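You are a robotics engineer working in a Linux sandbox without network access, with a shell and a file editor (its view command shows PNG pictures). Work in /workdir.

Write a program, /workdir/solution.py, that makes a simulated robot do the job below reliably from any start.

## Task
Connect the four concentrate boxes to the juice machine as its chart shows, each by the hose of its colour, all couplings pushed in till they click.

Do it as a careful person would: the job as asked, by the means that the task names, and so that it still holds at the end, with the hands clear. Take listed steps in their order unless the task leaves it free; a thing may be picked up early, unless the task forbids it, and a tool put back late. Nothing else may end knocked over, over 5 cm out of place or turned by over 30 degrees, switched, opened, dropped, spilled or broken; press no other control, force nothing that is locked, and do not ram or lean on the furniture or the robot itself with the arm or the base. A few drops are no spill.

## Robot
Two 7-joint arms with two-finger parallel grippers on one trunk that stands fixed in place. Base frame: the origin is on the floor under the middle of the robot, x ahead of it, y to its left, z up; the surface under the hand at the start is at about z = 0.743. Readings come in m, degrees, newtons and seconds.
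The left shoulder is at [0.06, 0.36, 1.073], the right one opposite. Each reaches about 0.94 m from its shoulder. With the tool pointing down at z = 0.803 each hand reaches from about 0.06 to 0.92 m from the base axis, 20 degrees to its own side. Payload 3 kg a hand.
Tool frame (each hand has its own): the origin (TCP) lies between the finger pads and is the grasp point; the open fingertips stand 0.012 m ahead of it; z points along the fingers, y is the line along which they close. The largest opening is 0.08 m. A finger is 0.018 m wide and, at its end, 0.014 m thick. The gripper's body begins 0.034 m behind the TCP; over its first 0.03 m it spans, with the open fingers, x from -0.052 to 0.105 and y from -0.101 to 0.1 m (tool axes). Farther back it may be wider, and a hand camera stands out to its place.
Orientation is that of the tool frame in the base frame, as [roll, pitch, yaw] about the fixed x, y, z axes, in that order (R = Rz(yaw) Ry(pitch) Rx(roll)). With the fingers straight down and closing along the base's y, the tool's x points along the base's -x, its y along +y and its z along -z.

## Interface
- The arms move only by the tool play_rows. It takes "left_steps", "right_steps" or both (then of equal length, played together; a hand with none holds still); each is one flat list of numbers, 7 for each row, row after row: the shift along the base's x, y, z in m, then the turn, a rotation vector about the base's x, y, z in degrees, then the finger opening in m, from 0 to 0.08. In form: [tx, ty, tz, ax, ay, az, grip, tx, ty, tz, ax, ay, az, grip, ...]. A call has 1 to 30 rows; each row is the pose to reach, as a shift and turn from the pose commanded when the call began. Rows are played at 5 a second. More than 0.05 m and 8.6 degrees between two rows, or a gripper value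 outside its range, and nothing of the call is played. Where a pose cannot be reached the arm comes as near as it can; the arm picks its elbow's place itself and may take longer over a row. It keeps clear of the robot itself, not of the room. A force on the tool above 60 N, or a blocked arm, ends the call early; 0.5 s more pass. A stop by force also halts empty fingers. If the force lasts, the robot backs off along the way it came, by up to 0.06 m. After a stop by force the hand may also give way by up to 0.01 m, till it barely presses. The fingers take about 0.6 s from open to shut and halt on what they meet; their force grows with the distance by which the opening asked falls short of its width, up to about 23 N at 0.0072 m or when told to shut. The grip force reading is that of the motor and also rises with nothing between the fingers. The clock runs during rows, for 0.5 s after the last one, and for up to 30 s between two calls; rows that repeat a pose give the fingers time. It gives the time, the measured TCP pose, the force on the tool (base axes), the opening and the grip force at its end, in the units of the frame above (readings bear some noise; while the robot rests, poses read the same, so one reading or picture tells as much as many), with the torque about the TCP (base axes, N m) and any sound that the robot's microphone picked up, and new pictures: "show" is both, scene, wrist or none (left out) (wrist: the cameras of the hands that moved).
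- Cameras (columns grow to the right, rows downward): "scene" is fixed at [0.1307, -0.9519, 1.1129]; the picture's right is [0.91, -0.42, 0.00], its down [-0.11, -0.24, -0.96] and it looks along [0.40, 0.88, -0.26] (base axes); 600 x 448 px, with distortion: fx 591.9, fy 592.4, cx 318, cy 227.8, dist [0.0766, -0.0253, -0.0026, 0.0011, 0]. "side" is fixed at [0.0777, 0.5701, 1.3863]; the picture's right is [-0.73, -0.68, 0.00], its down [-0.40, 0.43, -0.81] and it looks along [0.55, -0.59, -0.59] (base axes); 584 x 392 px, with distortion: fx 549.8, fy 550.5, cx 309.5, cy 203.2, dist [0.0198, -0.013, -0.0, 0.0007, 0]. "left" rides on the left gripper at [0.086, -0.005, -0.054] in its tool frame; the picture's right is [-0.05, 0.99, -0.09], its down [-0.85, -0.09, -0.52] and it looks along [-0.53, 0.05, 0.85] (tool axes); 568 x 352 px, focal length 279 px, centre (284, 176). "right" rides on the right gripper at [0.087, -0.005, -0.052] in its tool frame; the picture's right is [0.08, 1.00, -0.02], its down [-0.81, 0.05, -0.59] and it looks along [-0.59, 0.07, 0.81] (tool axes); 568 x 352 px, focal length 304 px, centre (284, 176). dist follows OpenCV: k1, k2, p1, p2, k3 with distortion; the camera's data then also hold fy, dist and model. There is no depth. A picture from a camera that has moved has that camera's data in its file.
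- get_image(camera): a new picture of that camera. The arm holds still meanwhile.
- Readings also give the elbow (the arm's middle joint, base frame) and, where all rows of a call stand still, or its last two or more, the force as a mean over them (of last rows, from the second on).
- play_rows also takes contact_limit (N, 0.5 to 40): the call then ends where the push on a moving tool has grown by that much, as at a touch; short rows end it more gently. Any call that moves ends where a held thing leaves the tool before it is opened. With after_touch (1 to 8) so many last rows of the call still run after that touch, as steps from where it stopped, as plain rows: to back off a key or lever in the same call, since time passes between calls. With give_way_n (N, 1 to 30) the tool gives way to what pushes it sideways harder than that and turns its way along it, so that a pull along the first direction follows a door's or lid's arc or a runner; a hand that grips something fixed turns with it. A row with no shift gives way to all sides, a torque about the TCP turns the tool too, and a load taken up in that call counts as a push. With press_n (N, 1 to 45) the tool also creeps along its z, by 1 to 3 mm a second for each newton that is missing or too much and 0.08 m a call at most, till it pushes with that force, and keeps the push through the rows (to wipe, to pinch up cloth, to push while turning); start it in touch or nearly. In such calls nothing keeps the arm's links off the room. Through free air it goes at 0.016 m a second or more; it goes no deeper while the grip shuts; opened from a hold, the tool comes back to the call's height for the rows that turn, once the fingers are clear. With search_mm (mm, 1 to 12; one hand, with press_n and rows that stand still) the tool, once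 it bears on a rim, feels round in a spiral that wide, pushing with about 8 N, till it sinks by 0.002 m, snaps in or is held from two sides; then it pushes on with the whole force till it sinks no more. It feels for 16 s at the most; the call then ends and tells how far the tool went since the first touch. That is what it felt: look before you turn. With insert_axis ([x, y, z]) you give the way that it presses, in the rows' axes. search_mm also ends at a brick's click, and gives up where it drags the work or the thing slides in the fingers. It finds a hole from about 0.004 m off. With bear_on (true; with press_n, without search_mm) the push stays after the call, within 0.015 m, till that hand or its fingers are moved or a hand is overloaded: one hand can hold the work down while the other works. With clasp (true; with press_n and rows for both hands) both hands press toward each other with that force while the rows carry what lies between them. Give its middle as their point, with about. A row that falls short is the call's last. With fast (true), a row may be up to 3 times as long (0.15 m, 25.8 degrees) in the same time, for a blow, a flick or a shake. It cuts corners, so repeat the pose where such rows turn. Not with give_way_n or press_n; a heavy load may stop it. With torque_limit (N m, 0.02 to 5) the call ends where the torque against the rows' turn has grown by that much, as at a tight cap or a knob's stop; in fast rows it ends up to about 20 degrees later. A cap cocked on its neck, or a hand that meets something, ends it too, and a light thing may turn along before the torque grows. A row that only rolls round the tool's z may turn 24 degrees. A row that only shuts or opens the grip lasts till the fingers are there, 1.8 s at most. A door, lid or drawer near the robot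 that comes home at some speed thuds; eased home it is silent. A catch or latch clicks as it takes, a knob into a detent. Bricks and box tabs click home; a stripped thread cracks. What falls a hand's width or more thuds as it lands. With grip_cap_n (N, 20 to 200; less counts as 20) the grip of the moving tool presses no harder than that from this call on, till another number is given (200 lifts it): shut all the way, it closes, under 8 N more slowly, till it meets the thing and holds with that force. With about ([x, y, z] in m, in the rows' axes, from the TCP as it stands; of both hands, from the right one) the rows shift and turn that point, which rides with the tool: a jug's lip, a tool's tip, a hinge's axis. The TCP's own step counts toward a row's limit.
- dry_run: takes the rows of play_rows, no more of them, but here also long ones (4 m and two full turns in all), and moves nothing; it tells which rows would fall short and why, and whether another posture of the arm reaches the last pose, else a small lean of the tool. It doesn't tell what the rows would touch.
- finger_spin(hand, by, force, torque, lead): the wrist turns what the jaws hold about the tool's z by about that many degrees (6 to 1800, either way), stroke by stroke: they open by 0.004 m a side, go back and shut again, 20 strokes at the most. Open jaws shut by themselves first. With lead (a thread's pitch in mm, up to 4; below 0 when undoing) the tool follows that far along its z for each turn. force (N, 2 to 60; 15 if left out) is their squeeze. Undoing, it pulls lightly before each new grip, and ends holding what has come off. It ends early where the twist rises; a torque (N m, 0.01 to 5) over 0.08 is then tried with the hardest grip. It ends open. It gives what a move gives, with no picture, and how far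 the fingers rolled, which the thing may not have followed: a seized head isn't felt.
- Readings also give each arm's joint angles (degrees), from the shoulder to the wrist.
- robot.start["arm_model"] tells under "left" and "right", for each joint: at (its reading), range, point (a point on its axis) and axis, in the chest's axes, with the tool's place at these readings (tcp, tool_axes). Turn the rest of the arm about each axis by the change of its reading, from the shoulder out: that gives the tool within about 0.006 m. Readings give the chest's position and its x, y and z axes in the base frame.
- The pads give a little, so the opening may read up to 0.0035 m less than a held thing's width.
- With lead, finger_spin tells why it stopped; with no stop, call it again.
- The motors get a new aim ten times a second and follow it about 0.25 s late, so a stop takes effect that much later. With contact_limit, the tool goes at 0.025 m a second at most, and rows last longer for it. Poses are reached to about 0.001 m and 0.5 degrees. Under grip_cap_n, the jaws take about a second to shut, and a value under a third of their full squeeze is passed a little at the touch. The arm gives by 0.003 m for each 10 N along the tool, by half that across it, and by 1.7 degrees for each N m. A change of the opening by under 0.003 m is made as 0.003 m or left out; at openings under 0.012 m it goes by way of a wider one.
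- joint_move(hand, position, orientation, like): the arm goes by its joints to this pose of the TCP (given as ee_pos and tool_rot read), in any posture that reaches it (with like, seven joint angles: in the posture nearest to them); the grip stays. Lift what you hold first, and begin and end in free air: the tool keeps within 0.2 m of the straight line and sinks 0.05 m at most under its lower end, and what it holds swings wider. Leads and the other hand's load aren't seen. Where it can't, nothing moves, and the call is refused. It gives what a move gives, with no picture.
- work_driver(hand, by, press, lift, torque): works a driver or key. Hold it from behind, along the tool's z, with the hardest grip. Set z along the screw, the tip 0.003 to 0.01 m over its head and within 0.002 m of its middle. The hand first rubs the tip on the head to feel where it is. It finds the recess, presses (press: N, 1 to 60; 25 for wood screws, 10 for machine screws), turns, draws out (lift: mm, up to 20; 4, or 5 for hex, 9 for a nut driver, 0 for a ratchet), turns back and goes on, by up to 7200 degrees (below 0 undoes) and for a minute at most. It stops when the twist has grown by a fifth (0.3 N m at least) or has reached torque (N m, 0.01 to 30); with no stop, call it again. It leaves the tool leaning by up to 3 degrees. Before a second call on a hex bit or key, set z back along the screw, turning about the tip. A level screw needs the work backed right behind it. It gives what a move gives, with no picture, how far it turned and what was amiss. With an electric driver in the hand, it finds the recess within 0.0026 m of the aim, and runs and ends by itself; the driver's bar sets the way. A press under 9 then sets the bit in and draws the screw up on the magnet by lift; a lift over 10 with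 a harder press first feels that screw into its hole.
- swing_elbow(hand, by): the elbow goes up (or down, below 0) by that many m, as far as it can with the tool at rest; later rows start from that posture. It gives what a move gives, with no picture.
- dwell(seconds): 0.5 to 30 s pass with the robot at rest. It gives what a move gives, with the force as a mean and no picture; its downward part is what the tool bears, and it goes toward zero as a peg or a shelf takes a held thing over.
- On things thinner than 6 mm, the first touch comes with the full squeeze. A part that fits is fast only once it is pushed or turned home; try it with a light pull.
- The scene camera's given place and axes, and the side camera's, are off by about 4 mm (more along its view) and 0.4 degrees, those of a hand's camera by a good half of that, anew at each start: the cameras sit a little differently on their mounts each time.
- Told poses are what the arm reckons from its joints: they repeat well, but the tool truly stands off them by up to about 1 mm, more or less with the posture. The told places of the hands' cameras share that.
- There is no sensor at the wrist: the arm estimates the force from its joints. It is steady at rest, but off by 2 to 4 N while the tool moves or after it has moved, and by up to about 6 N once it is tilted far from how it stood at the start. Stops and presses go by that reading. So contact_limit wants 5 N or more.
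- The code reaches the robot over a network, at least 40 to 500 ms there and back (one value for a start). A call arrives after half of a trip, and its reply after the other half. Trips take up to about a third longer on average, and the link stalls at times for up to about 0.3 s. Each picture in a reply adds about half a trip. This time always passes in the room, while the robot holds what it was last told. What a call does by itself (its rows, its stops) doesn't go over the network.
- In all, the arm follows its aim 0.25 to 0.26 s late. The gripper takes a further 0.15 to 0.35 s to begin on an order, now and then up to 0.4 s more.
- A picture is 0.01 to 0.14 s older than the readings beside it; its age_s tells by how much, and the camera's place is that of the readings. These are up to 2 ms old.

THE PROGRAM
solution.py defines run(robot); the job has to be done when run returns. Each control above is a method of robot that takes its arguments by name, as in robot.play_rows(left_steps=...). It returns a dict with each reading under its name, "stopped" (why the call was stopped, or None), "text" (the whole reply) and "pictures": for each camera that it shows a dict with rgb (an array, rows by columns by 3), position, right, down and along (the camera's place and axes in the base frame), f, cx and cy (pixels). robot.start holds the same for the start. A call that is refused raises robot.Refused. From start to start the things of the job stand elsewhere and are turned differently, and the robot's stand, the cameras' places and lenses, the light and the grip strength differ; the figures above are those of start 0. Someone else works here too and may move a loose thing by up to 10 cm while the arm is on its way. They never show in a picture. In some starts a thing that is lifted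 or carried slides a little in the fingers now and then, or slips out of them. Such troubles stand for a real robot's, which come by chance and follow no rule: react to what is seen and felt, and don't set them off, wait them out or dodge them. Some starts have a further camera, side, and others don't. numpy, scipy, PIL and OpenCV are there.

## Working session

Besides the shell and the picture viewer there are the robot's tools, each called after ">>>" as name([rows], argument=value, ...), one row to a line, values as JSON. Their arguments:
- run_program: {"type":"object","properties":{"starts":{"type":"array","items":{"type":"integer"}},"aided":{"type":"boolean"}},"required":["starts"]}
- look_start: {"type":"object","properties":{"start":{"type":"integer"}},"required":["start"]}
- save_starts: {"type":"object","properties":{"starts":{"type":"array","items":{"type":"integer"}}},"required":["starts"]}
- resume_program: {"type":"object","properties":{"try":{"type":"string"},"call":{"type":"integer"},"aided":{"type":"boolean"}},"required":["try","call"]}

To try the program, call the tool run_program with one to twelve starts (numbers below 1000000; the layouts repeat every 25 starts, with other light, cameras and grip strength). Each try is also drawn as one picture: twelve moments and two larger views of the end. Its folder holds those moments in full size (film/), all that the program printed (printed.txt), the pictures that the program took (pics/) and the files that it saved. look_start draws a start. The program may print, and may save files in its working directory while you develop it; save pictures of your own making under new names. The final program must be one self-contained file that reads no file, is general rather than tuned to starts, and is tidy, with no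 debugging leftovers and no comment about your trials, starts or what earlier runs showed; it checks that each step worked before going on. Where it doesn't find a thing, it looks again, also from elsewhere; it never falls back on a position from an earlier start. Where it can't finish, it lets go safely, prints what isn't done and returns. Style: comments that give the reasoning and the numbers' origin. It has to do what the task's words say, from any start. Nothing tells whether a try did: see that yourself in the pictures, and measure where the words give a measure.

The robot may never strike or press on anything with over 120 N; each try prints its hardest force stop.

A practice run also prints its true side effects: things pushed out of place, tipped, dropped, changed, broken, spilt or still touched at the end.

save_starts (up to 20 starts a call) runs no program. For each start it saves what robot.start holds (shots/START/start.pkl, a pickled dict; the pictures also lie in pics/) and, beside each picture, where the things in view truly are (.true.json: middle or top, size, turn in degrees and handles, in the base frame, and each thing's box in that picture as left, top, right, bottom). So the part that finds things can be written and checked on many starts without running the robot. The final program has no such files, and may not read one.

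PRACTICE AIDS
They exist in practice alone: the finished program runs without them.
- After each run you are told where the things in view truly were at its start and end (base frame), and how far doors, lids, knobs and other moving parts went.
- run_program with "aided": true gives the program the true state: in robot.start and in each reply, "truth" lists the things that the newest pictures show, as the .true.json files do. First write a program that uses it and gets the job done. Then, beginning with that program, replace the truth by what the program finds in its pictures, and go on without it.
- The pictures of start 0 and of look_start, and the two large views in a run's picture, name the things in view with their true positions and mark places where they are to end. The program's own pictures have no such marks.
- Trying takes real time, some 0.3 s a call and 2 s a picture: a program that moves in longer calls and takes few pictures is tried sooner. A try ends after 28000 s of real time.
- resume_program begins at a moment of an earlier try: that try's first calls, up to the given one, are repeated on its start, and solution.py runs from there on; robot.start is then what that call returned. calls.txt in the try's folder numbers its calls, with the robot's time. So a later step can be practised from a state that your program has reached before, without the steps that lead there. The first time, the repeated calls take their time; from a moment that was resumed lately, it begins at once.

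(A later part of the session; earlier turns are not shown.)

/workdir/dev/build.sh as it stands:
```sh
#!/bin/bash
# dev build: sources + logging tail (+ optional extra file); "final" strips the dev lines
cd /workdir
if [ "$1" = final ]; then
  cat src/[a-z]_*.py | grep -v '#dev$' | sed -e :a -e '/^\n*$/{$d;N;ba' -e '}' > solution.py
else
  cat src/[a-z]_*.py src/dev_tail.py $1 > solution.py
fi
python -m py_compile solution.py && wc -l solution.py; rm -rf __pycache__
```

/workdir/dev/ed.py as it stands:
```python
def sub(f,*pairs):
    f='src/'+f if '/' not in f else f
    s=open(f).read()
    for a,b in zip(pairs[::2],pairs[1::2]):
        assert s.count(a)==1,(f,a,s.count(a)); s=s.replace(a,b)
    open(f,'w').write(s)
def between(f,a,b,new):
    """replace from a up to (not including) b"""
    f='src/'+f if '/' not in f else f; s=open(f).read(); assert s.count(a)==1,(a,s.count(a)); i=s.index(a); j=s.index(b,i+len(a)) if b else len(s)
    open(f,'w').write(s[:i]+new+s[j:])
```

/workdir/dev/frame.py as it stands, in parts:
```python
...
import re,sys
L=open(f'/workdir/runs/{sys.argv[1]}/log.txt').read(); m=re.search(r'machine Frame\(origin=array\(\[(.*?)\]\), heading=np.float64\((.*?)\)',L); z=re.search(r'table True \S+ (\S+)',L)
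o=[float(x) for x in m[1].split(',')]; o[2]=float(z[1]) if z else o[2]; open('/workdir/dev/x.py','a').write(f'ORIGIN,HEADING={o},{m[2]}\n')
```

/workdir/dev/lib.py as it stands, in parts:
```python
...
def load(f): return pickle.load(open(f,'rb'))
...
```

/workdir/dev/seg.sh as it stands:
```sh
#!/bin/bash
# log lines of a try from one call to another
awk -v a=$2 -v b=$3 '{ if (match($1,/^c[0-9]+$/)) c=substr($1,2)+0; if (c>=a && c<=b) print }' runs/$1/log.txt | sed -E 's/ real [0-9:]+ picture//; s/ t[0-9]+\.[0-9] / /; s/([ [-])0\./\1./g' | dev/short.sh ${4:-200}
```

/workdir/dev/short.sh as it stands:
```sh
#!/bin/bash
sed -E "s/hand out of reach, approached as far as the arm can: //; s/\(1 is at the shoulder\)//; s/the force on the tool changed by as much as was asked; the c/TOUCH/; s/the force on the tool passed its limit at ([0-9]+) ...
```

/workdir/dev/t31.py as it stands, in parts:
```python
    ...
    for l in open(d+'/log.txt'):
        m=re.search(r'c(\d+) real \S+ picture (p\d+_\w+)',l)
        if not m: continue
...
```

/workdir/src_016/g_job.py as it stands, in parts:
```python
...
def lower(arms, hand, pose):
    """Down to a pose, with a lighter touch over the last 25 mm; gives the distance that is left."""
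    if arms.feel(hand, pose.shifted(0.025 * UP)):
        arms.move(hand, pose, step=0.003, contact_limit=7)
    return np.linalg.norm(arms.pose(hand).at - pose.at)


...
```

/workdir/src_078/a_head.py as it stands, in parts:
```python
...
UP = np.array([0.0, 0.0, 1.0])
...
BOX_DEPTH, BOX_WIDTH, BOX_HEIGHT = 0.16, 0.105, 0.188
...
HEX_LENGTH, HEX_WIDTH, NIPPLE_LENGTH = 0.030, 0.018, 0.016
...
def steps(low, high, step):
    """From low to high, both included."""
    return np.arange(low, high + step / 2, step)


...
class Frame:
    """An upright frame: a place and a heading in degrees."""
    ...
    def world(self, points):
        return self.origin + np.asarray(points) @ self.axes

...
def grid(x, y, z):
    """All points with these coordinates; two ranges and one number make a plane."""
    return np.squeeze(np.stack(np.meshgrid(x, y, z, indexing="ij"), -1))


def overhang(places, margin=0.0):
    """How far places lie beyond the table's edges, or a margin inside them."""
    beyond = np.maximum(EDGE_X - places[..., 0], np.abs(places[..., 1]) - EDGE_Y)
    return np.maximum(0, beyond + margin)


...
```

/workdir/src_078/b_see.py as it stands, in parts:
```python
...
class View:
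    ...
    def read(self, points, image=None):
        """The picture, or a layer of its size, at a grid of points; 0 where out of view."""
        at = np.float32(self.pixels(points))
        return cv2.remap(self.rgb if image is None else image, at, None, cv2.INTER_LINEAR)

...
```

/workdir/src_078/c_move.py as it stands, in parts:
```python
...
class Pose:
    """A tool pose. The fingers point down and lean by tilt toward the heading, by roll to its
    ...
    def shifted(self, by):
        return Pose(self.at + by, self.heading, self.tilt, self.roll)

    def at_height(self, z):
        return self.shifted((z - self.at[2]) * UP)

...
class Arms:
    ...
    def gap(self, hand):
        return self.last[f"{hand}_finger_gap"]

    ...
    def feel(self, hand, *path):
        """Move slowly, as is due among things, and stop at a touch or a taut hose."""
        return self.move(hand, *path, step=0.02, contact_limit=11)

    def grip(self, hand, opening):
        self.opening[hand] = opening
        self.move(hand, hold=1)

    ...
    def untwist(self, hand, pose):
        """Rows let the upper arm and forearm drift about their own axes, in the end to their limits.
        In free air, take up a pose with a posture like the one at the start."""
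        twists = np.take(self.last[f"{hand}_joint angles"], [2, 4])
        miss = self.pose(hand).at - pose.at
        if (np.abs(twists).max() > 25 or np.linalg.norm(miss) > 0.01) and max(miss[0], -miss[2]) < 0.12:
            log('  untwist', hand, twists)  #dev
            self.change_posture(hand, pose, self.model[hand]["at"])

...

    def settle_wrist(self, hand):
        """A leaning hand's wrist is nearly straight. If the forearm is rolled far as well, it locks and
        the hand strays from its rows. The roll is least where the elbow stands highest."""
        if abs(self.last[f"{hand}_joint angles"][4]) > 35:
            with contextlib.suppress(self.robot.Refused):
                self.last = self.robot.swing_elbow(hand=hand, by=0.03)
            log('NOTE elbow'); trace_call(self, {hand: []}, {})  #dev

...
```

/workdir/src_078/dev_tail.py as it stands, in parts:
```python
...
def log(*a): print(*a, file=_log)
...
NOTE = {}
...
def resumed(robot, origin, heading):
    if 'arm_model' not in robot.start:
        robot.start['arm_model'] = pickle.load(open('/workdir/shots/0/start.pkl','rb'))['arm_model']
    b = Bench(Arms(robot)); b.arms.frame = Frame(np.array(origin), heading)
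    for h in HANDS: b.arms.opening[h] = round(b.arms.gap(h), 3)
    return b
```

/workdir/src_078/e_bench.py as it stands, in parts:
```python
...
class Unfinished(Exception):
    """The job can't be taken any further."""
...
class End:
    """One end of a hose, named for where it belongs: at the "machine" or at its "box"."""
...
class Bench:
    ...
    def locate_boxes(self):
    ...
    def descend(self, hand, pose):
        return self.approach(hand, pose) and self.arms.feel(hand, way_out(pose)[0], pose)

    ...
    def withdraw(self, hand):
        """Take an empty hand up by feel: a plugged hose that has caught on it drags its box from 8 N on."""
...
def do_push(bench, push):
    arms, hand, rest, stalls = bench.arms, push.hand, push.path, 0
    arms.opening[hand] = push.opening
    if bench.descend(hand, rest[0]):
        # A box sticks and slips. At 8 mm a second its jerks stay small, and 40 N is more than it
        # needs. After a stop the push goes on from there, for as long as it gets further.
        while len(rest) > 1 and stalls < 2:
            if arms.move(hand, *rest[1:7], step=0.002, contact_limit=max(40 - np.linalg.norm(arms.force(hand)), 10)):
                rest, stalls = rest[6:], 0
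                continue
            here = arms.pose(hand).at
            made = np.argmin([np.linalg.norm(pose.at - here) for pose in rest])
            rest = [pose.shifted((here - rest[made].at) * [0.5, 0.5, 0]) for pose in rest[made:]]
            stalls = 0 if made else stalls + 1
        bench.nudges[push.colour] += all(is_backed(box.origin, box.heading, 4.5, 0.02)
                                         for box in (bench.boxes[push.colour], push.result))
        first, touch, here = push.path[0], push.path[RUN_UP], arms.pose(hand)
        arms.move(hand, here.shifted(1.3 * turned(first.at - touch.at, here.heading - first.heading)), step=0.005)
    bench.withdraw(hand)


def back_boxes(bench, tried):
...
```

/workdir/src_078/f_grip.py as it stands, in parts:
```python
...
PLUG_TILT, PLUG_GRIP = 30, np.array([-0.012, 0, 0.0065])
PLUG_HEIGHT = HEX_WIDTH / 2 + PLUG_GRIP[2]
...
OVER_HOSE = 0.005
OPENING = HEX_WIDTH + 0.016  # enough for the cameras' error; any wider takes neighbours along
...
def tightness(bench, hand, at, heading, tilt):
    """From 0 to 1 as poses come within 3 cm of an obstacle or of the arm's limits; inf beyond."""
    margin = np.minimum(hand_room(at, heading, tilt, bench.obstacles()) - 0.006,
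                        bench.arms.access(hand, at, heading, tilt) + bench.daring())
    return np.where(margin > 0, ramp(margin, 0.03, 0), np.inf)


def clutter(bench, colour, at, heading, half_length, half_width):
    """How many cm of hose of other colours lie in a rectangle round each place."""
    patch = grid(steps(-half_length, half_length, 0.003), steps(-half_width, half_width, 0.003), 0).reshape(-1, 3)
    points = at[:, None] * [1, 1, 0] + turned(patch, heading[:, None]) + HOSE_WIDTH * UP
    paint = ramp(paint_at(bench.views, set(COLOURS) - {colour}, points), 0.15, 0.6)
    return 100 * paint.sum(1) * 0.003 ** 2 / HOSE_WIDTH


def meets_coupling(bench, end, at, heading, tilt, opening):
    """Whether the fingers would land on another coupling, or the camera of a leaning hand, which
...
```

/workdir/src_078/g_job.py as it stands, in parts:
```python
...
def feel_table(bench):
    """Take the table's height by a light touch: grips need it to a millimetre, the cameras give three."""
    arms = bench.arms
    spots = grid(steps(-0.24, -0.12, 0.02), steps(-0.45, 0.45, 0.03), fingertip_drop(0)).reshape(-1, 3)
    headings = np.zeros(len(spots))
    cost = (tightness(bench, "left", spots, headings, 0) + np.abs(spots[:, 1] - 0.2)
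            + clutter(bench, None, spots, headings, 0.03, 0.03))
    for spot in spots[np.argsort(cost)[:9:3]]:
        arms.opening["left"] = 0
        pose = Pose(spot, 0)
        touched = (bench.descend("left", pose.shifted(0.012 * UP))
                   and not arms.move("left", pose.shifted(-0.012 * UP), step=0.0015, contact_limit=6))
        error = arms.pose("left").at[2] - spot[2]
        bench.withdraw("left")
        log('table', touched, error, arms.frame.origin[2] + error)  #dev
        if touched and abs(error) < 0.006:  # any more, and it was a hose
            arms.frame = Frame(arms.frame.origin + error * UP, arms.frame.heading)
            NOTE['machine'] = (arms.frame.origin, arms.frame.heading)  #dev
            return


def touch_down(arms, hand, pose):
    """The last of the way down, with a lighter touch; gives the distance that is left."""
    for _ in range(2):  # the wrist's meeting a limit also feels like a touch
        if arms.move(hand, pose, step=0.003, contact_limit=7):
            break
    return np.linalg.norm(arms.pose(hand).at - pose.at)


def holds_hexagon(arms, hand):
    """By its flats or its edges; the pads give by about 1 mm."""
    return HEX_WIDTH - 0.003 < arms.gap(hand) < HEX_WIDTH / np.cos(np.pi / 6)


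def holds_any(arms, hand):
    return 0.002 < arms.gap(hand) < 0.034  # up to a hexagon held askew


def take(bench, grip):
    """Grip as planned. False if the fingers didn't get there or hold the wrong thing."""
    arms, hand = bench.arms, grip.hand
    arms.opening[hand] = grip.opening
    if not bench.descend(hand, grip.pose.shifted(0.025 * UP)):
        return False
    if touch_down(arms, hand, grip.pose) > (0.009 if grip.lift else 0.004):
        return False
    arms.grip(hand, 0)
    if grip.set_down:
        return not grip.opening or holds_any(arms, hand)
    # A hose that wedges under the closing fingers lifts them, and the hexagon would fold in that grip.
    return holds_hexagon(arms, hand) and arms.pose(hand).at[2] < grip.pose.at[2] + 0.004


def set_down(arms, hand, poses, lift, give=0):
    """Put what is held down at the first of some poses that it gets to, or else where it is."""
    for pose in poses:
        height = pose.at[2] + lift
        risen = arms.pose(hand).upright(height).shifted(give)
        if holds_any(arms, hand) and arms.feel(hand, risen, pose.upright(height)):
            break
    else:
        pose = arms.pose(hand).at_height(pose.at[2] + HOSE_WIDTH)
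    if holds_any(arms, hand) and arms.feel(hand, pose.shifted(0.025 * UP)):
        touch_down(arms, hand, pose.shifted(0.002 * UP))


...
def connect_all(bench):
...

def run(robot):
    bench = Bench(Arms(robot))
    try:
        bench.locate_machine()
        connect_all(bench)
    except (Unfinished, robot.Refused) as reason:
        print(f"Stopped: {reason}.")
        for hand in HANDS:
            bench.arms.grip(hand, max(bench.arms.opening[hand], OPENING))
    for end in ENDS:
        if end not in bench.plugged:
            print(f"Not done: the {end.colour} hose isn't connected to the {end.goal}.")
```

View /workdir/view/a.png

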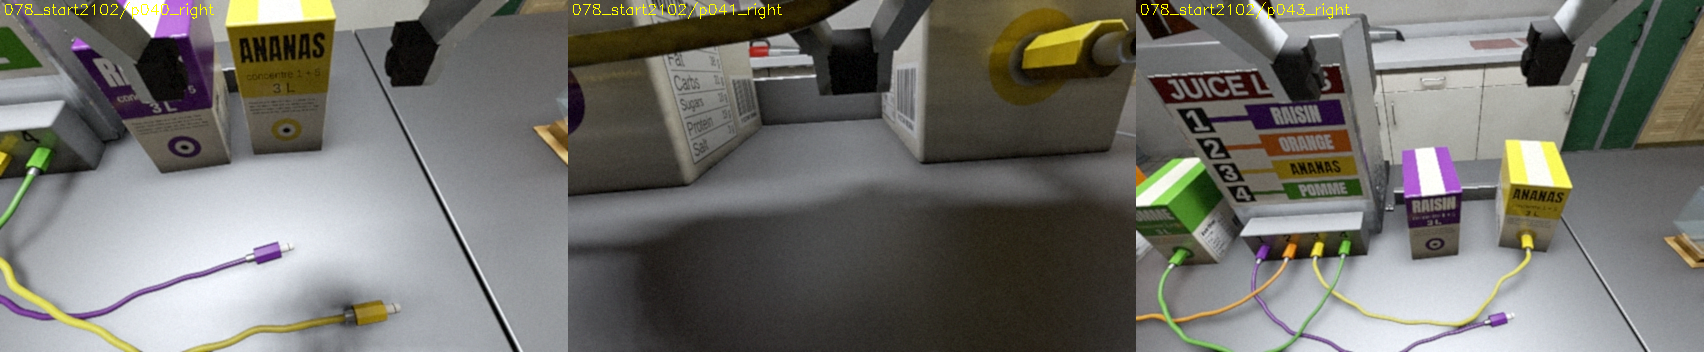

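```bash
cd /workdir && python - <<'E'
import sys; sys.path.insert(0,'dev')
from ed import *
between('g_job.py','def take(bench, grip):','def set_down(','''def deepen(bench, end, grip):
    """A hexagon that is held high, over a hose, may pivot between the pads. Now that it is centred, the
    fingers need little room: it is put down on the nearest bare spot and gripped again, lower."""
    arms, hand = bench.arms, grip.hand
    aside = steps(-0.06, 0.06, 0.004)
    at = Frame(grip.pose.at, grip.pose.heading).world(grid(0, aside, 0))
    heading = np.full(len(aside), grip.pose.heading)
    cost = np.minimum(tightness(bench, hand, at, heading, PLUG_TILT), 9) + np.abs(aside) / 0.06
    cost += clutter(bench, end.colour, at, heading, 0.018, 0.03) + overhang(at, 0.04) / 0.01
    cost += 2 * meets_coupling(bench, end, at, heading, PLUG_TILT, OPENING)
    pose = Pose(at[cost.argmin()], grip.pose.heading, PLUG_TILT)
    log('deepen %.3f cost %.2f' % (aside[cost.argmin()], cost.min()))  #dev
    arms.feel(hand, grip.pose.shifted(0.012 * UP), pose.shifted(0.012 * UP))
    touch_down(arms, hand, pose.shifted(0.001 * UP))
    arms.grip(hand, HEX_WIDTH + 0.006)
    touch_down(arms, hand, pose.at_height(PLUG_HEIGHT))
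    arms.grip(hand, 0)


def take(bench, end, grip):
    """Grip as planned. False if the fingers didn't get there or hold the wrong thing."""
    arms, hand = bench.arms, grip.hand
    arms.opening[hand] = grip.opening
    if not bench.descend(hand, grip.pose.shifted(0.025 * UP)):
        return False
    if touch_down(arms, hand, grip.pose) > (0.009 if grip.lift else 0.004):
        return False
    arms.grip(hand, 0)
    if grip.set_down:
        return not grip.opening or holds_any(arms, hand)
    if end in bench.half_in:
        return holds_hexagon(arms, hand)
    # A hose that wedges under the closing fingers lifts them, too.
    if holds_hexagon(arms, hand) and arms.pose(hand).at[2] > PLUG_HEIGHT + 0.002:
        deepen(bench, end, grip)
    high = arms.pose(hand).at[2] - PLUG_HEIGHT
    by_flats = arms.gap(hand) < HEX_WIDTH - 0.0004
    return holds_hexagon(arms, hand) and high < (OVER_HOSE + 0.0015 if by_flats else 0.003)


''')
sub('g_job.py','take(bench, grip)','take(bench, end, grip)',
'''    at = Frame(grip.pose.at, grip.pose.heading).world(grid(0, aside, 0))
    heading = np.full(len(aside), grip.pose.heading)
''','''    at, heading = Frame(held.at, held.heading).world(grid(0, aside, 0)), np.full(len(aside), held.heading)
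''','''    arms, hand = bench.arms, grip.hand
    aside = steps(-0.06, 0.06, 0.004)
''','''    arms = bench.arms
    held, aside = arms.pose(hand), steps(-0.06, 0.06, 0.004)
''','def deepen(bench, end, grip)','def deepen(bench, end, hand)','        deepen(bench, end, grip)','        deepen(bench, end, hand)',
'Pose(at[cost.argmin()], grip.pose.heading, PLUG_TILT)','Pose(at[cost.argmin()], held.heading, PLUG_TILT)',
'arms.feel(hand, grip.pose.shifted(0.012 * UP), pose','arms.feel(hand, held.shifted(0.012 * UP), pose')
sub('e_bench.py','''here.heading - first.heading)), step=0.005)
''','''here.heading - first.heading)), step=0.005)
        if arms.would_roll_over(hand):
            arms.feel(hand, first)
''')
sub('c_move.py','''    def settle_wrist(self, hand):''','''    def would_roll_over(self, hand):
        """Whether the wrist is bent backward with the forearm rolled nearly a quarter turn. If the hand
        stood up now, the forearm would roll on to its limit; it first has to go back as it came."""
        roll, bend = self.last[f"{hand}_joint angles"][4:6]
        return abs(roll) > 70 and bend < -5

    def settle_wrist(self, hand):''',
'''        miss = self.pose(hand).at - pose.at
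        if (np.abs(twists).max() > 25 or np.linalg.norm(miss) > 0.01) and max(miss[0], -miss[2]) < 0.12:
''','''        at = self.pose(hand).at
        in_free_air = at[0] < -0.11 and at[2] > BOX_HEIGHT
        if in_free_air and (np.abs(twists).max() > 25 or np.linalg.norm(at - pose.at) > 0.01):
''')
E
diff src/g_job.py src_078/g_job.py | head -60; cat dev/ed.py; sed -n 1,30p dev/sum.sh
```

```text
44,62c44
< def deepen(bench, end, hand):
<     """A hexagon that is held high, over a hose, may pivot between the pads. Now that it is centred, the
<     fingers need little room: it is put down on the nearest bare spot and gripped again, lower."""
<     arms = bench.arms
<     held, aside = arms.pose(hand), steps(-0.06, 0.06, 0.004)
<     at, heading = Frame(held.at, held.heading).world(grid(0, aside, 0)), np.full(len(aside), held.heading)
<     cost = np.minimum(tightness(bench, hand, at, heading, PLUG_TILT), 9) + np.abs(aside) / 0.06
<     cost += clutter(bench, end.colour, at, heading, 0.018, 0.03) + overhang(at, 0.04) / 0.01
<     cost += 2 * meets_coupling(bench, end, at, heading, PLUG_TILT, OPENING)
<     pose = Pose(at[cost.argmin()], held.heading, PLUG_TILT)
<     log('deepen %.3f cost %.2f' % (aside[cost.argmin()], cost.min()))  #dev
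<     arms.feel(hand, held.shifted(0.012 * UP), pose.shifted(0.012 * UP))
<     touch_down(arms, hand, pose.shifted(0.001 * UP))
<     arms.grip(hand, HEX_WIDTH + 0.006)
<     touch_down(arms, hand, pose.at_height(PLUG_HEIGHT))
<     arms.grip(hand, 0)
< 
< 
< def take(bench, end, grip):
---
> def take(bench, grip):
73,80c55,56
<     if end in bench.half_in:
<         return holds_hexagon(arms, hand)
<     # A hose that wedges under the closing fingers lifts them, too.
<     if holds_hexagon(arms, hand) and arms.pose(hand).at[2] > PLUG_HEIGHT + 0.002:
<         deepen(bench, end, hand)
<     high = arms.pose(hand).at[2] - PLUG_HEIGHT
<     by_flats = arms.gap(hand) < HEX_WIDTH - 0.0004
<     return holds_hexagon(arms, hand) and high < (OVER_HOSE + 0.0015 if by_flats else 0.003)
---
>     # A hose that wedges under the closing fingers lifts them, and the hexagon would fold in that grip.
>     return holds_hexagon(arms, hand) and arms.pose(hand).at[2] < grip.pose.at[2] + 0.004
356c332
<     worked = take(bench, end, grip)
---
>     worked = take(bench, grip)
def sub(f,*pairs):
    f='src/'+f if '/' not in f else f
    s=open(f).read()
    for a,b in zip(pairs[::2],pairs[1::2]):
        assert s.count(a)==1,(f,a,s.count(a)); s=s.replace(a,b)
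    open(f,'w').write(s)
def between(f,a,b,new):
    """replace from a up to (not including) b"""
    f='src/'+f if '/' not in f else f; s=open(f).read(); assert s.count(a)==1,(a,s.count(a)); i=s.index(a); j=s.index(b,i+len(a)) if b else len(s)
    open(f,'w').write(s[:i]+new+s[j:])
#!/bin/bash
# one line per step of each try
for d in runs/$1*; do echo "== $d $(grep -oE 'real [0-9:]+' $d/log.txt | sed -n '1p;$p' | tr '\n' ' ') untwist $(grep -c untwist $d/log.txt) reach $(grep -c 'out of reach' $d/log.txt)"
python - $d <<'PY'
import sys,re
out=[];c=''
for l in open(sys.argv[1]+'/log.txt'):
    m=re.match(r'  c(\d+)',l)
    if m: c=m[1]
    if l.startswith('plan'): out.append('P'+l[5:6].strip())
    elif l.startswith('NEXT'): w=l.split(); out.append('| c%s %s'%(c,'none' if w[1]=='None' else w[1][0]+w[1].split('/')[1][0]))
    elif l.startswith('GRIP'): out.append(l.split()[1][0].upper()+('rake' if 'rake' in l else 'free' if '->' in l else ''))
    elif l.startswith('take failed'): out.append('TAKE!')
    elif l.startswith('  depth'): out.append('+' if 'True' in l else '-')
    elif l.startswith('plug') and 'NONE' in l: out.append('NONE!')
    elif l.startswith('closer') and '[]' in l: out.append('GONE!')
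    elif l.startswith('NOTE'): out.append(l[5:].strip())
    elif 'out of reach' in l: out.append('reach%s!'%c)
    elif 'passed its limit' in l: out.append('OVER%s!'%c)
    elif re.search('left the|slip|thud',l): out.append('slip%s!'%c)
print(' '.join(out))
PY
done
```

```bash
cd /workdir && cat > dev/mk.py <<'E'
# python dev/mk.py RUNDIR call steps : x.py that goes on with the main loop for some steps
import re,sys,glob
d,call,n=sys.argv[1],int(sys.argv[2]),int(sys.argv[3])
L=open(f'/workdir/runs/{d}/log.txt').read(); m=re.search(r'machine Frame\(origin=array\(\[(.*?)\]\), heading=np.float64\((.*?)\)',L); z=re.search(r'table True \S+ (\S+)',L)
o=[float(x) for x in m[1].split(',')]; o[2]=float(z[1]) if z else o[2]
pre=L[:L.index(f'  c{call+1} ')]; pic=re.findall(r'picture (p\d+_\w+)',pre)[-1]
open('/workdir/dev/x.py','w').write(f'''def run(robot):
    b = resumed(robot, {o}, {m[2]}); a = b.arms
    note = pickle.load(open('/workdir/runs/{d}/{pic}.pkl', 'rb'))['note']
    b.casts, b.offsets = note['casts'], note['offsets']
    b.ports = {re.search(r'ports (.*)',L)[1]}; NOTE.update(note)
    global next_move, feel_table, back_boxes
    old, n = next_move, [0]
    def next_move(bench):
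        n[0] += 1
        r = old(bench)
        if n[0] > {n}:
            log('NEXT', *r); raise Unfinished('enough')
        return r
    b.clicked = {{End(*e) for e in {re.findall(r'plug (\w+)/(\w+) CLICK',pre)}}}
    feel_table = lambda bench: None
    back_boxes = lambda bench, tried: bench.locate_boxes()
    try:
        connect_all(b)
    except Unfinished as e:
        print(e)
''')
E
cat > dev/x.py <<'E'
def run(robot):
    b = resumed(robot, [0.7481, -0.1171, 0.748], -1.5); a = b.arms
    print(a.would_roll_over('left'), a.feel('left', Pose(np.array([-.0893, .344, .08]), -9, 42)))
    b.withdraw('left'); print(a.pose('left'), a.last['left_joint angles'])
E
dev/build.sh dev/x.py
```

```text
1869 solution.py
```

>>> resume_program(try="078_start2105", call=17)

```text
start 2105: the program ran to its end; ended at 63 s after 2 calls; force stops 0; side effects: none; picture: runs/079_start2105/film.png
truly, at the start (base frame, m): orange hose middle [0.645, -0.001, 0.75]; orange coupling middle [0.642, 0.285, 0.755], turned 30.0 degrees; orange coupling middle [0.684, -0.282, 0.755], turned 173.0 degrees; green hose middle [0.456, -0.088, 0.75]; green coupling middle [0.503, 0.191, 0.755], turned 143.0 degrees; green coupling middle [0.476, -0.363, 0.755], turned -169.0 degrees; purple hose middle [0.558, -0.216, 0.75]; purple coupling middle [0.55, 0.071, 0.755], turned 47.0 degrees; purple coupling middle [0.57, -0.501, 0.755], turned 158.0 degrees; yellow hose middle [0.596, -0.113, 0.75]; yellow coupling middle [0.569, 0.172, 0.755], turned 6.0 degrees; yellow coupling middle [0.628, -0.397, 0.755], turned -179.0 degrees; grape concentrate box middle [0.78, -0.359, 0.841], turned -90.0 degrees; apple concentrate box middle [0.752, 0.106, 0.841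], turned -97.0 degrees; pineapple concentrate box middle [0.741, -0.541, 0.841], turned -41.0 degrees; orange concentrate box middle [0.791, 0.267, 0.841], turned -66.0 degrees
truly, at the end (base frame, m): orange hose middle [0.645, -0.001, 0.75]; orange coupling middle [0.642, 0.285, 0.755], turned 30.0 degrees; orange coupling middle [0.684, -0.282, 0.755], turned 173.0 degrees; green hose middle [0.456, -0.088, 0.75]; green coupling middle [0.503, 0.191, 0.755], turned 143.0 degrees; green coupling middle [0.476, -0.363, 0.755], turned -169.0 degrees; purple hose middle [0.558, -0.216, 0.75]; purple coupling middle [0.55, 0.071, 0.755], turned 47.0 degrees; purple coupling middle [0.57, -0.501, 0.755], turned 158.0 degrees; yellow hose middle [0.596, -0.113, 0.75]; yellow coupling middle [0.569, 0.172, 0.755], turned 6.0 degrees; yellow coupling middle [0.628, -0.397, 0.755], turned -179.0 degrees; apple concentrate box middle [0.752, 0.106, 0.841], turned -97.0 degrees; orange concentrate box middle [0.837, 0.279, 0.841], turned -92.0 degrees
True True
(-0.131 0.351 0.3098 h-8 t0) [-61.7, 42.7, 89.7, 109.8, -44.5, 75.4, 31.6]
```

```bash
cd /workdir && dev/seg.sh 079_start2105 0 9 150; cat > dev/x.py <<'E'
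def run(robot):
    b = resumed(robot, [0.7481, -0.1171, 0.748], -1.5); a = b.arms
    b.locate_boxes(); print(a.pose('left'), a.last['left_joint angles'])
E
dev/build.sh dev/x.py
```

```text
 c1 l [-.0885 .3442 .0805] -8 42 -0 F [.0,-.2,1.6] g .04 J 61 -132 32 89 {cl11} 
 c2 l [-.1309 .3506 .3098] -9 -0 0 F [.0,-1.2,-1.1] g .04 J 89 -44 75 31 {cl7} 
1868 solution.py
```

>>> resume_program(try="078_start2105", call=21)

```text
start 2105: the program ran to its end; ended at 78 s after 11 calls; force stops 0; side effects: none; picture: runs/080_start2105/film.png
truly, at the start (base frame, m): orange hose middle [0.645, -0.001, 0.75]; orange coupling middle [0.642, 0.285, 0.755], turned 30.0 degrees; orange coupling middle [0.684, -0.282, 0.755], turned 173.0 degrees; green hose middle [0.456, -0.088, 0.75]; green coupling middle [0.503, 0.191, 0.755], turned 143.0 degrees; green coupling middle [0.476, -0.363, 0.755], turned -169.0 degrees; purple hose middle [0.558, -0.216, 0.75]; purple coupling middle [0.55, 0.071, 0.755], turned 47.0 degrees; purple coupling middle [0.57, -0.501, 0.755], turned 158.0 degrees; yellow hose middle [0.596, -0.113, 0.75]; yellow coupling middle [0.569, 0.172, 0.755], turned 6.0 degrees; yellow coupling middle [0.628, -0.397, 0.755], turned -179.0 degrees; grape concentrate box middle [0.78, -0.359, 0.841], turned -90.0 degrees; apple concentrate box middle [0.752, 0.106, 0.841], turned -97.0 degrees; pineapple concentrate box middle [0.741, -0.541, 0.841], turned -41.0 degrees; orange concentrate box middle [0.791, 0.267, 0.841], turned -66.0 degrees
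truly, at the end (base frame, m): orange hose middle [0.645, -0.001, 0.75]; orange coupling middle [0.642, 0.285, 0.755], turned 30.0 degrees; orange coupling middle [0.684, -0.282, 0.755], turned 173.0 degrees; green hose middle [0.456, -0.088, 0.75]; green coupling middle [0.503, 0.191, 0.755], turned 143.0 degrees; green coupling middle [0.476, -0.363, 0.755], turned -169.0 degrees; purple hose middle [0.558, -0.216, 0.75]; purple coupling middle [0.55, 0.071, 0.755], turned 47.0 degrees; purple coupling middle [0.57, -0.501, 0.755], turned 158.0 degrees; yellow hose middle [0.596, -0.113, 0.75]; yellow coupling middle [0.569, 0.172, 0.755], turned 6.0 degrees; yellow coupling middle [0.628, -0.397, 0.755], turned -179.0 degrees
(-0.302 0.355 0.5339 h0 t17) [16.4, -35.5, 1.3, 126.3, -4.2, 72.9, 16.7]
```

```bash
cd /workdir && dev/seg.sh 080_start2105 0 19 130 | grep -v " r \["; python dev/mk.py 078_start2106 107 4; dev/build.sh dev/x.py
```

```text
 c1 l [-.0986 .4414 .1639] -31 27 1 F [.4,-1.4,1.2] g .08 J 0 -150 -32 119 MISS .388 ['left row 1 (row 1: joint 6,7 at its end ; s
 c2 l [-.1095 .432 .1794] -29 27 1 F [.6,-2.1,-.6] g .08 J -6 -146 -32 119 MISS .367 ['left row 1 (row 1: joint 6,7 at its end ; s
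 untwist right [-10.8 -5.5]
 c4 p001_left
 c5 p002_right
boxes .96 h325 .038 -.242 2 | .93 h110 .006 -.425 51
 c6 l [-.1156 .43 .1887] -28 27 1 F [-1.0,.0,1.4] g .08 J -10 -144 -32 119 MISS .400 ['left row 1 (row 1: joint 6,7 at its end ; s
 c7 l [-.1217 .4284 .1974] -28 27 2 F [-.4,-1.9,-.3] g .08 J -12 -144 -32 119 MISS .389 ['left row 1 (row 1: joint 6,7 at its end 
 untwist left [ -12.5 -144.2]
 c8 l [-.3018 .3555 .5341] -0 17 -0 F [1.7,-.9,1.0] g .08 J 1 -4 73 16 
 untwist right [5.9 2.4]
 c10 p003_left
 c11 p004_right
boxes .90 h84 .078 .398 0 | .94 h123 -.002 .222 -5 | .95 h326 .039 -.242 2 | .92 h113 .007 -.425 51
1885 solution.py
```

>>> resume_program(try="078_start2106", call=107)

```text
start 2106: the program ran to its end; ended at 769 s after 116 calls; force stops 0; side effects: none; picture: runs/081_start2106/film.png
truly, at the start (base frame, m): orange hose middle [0.613, -0.058, 0.749]; orange coupling middle [0.613, 0.229, 0.753], turned 172.0 degrees; orange coupling middle [0.613, -0.343, 0.753], turned 141.0 degrees; green hose middle [0.483, -0.097, 0.751]; green coupling middle [0.421, 0.173, 0.753], turned -13.0 degrees; green coupling middle [0.481, -0.381, 0.753], turned 154.0 degrees; purple hose middle [0.625, -0.133, 0.751]; purple coupling middle [0.69, 0.145, 0.753], turned 161.0 degrees; purple coupling middle [0.582, -0.415, 0.753], turned 8.0 degrees; yellow hose middle [0.495, 0.002, 0.75]; yellow coupling middle [0.507, 0.282, 0.753], turned 3.0 degrees; yellow coupling middle [0.528, -0.269, 0.754], turned -68.0 degrees; grape concentrate box middle [0.745, -0.249, 0.839], turned -99.0 degrees; pineapple concentrate box middle [0.782, -0.461, 0.839], turned -122.0 degrees; apple concentrate box middle [0.747, 0.269,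 0.839], turned -64.0 degrees; orange concentrate box middle [0.754, 0.471, 0.839], turned -29.0 degrees
truly, at the end (base frame, m): orange hose middle [0.527, 0.212, 0.749]; orange coupling middle [0.529, 0.498, 0.753], turned 177.0 degrees; orange coupling middle [0.56, -0.07, 0.753], turned -171.0 degrees; green hose middle [0.458, 0.122, 0.75]; green coupling middle [0.467, 0.407, 0.753], turned 169.0 degrees; green coupling middle [0.473, -0.164, 0.754], turned 88.0 degrees; purple hose middle [0.586, -0.088, 0.769]; purple coupling middle [0.711, 0.084, 0.794], turned -104.0 degrees; purple coupling middle [0.711, -0.254, 0.794], turned -46.0 degrees; yellow hose middle [0.479, 0.062, 0.751]; yellow coupling middle [0.512, 0.344, 0.753], turned 169.0 degrees; yellow coupling middle [0.511, -0.216, 0.754], turned -75.0 degrees
enough
```

```bash
cd /workdir && dev/sum.sh 081; dev/seg.sh 081_start2106 0 200 130 | grep -B2 -A7 deepen
```

```text
== runs/081_start2106 real 18:22:16 real 18:32:00  untwist 0 reach 0
| c6 om L - - - - NONE! | c42 pm L - - + | c71 pb R - - - - + | c99 gb Lfree | c116 om
 c11 l [-.1359 -.0948 .0205] -81 30 -0 F [.2,-.4,-.6] g .0346 J 31 -6 8 -50 {cl7} 
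 c12 l [-.1359 -.0948 .0204] -81 30 -0 F [.6,-.7,.1] g .0173 J 31 -6 8 -50 
deepen -.056 cost 1.18
 c13 l [-.1912 -.1038 .0327] -81 30 0 F [.9,.7,-.1] g .0173 J 31 -5 1 -46 {cl11} 
 c14 l [-.1915 -.1043 .0215] -81 30 0 F [-.6,-.4,-1.1] g .0173 J 30 -5 1 -47 {cl7} 
 c15 l [-.191 -.1044 .0213] -81 30 -0 F [-2.1,-.4,-.6] g .0243 J 31 -5 1 -46 
 c16 l [-.1913 -.1041 .0161] -81 30 0 F [.7,-.4,3.4] g .0243 J 30 -5 0 -47 {cl7} 
 c17 l [-.1912 -.1038 .0157] -81 30 -0 F [.2,-.5,3.7] g .0182 J 30 -5 1 -47 
 c18 l [-.0918 .0293 .0921] -0 7 0 F [.3,-.5,-1.2] g .0182 J -6 0 32 32 {cl11} 
 c19 l [-.0594 .0298 .0711] 0 30 -0 F [-2.0,-1.2,-.8] g .0182 J -25 -10 4 49 {cl11} 
--
 c47 l [-.2032 .1844 .0211] 66 30 -0 F [-.4,.5,3.5] g .0342 J -45 -2 21 106 {cl7} 
 c48 l [-.2029 .1842 .0211] 66 30 -0 F [.3,-.8,5.2] g .017 J -45 -2 21 106 
deepen -.028 cost .77
 c49 l [-.1776 .1731 .0322] 66 30 0 F [-.2,-1.2,-.8] g .017 J -46 2 25 101 {cl11} 
 c50 l [-.1777 .1726 .0221] 66 30 -0 F [-.2,.7,1.3] g .017 J -44 2 24 101 {cl7} 
 c51 l [-.1778 .1725 .0221] 66 30 -0 F [-.5,.5,.7] g .024 J -45 2 24 102 
 c52 l [-.1771 .1732 .016 ] 66 30 -0 F [.2,-1.1,3.9] g .024 J -44 3 23 101 {cl7} 
 c53 l [-.1773 .1729 .0163] 66 30 -0 F [1.9,-.8,3.6] g .0173 J -44 3 23 102 
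 c54 l [-.0702 .0869 .0778] 0 22 0 F [-.4,-1.6,-.8] g .0173 J -21 6 8 26 {cl11} 
 c55 l [-.0592 .0877 .0711] 0 30 0 F [.0,.0,-.3] g .0173 J -26 6 -1 29 {cl11} 
```

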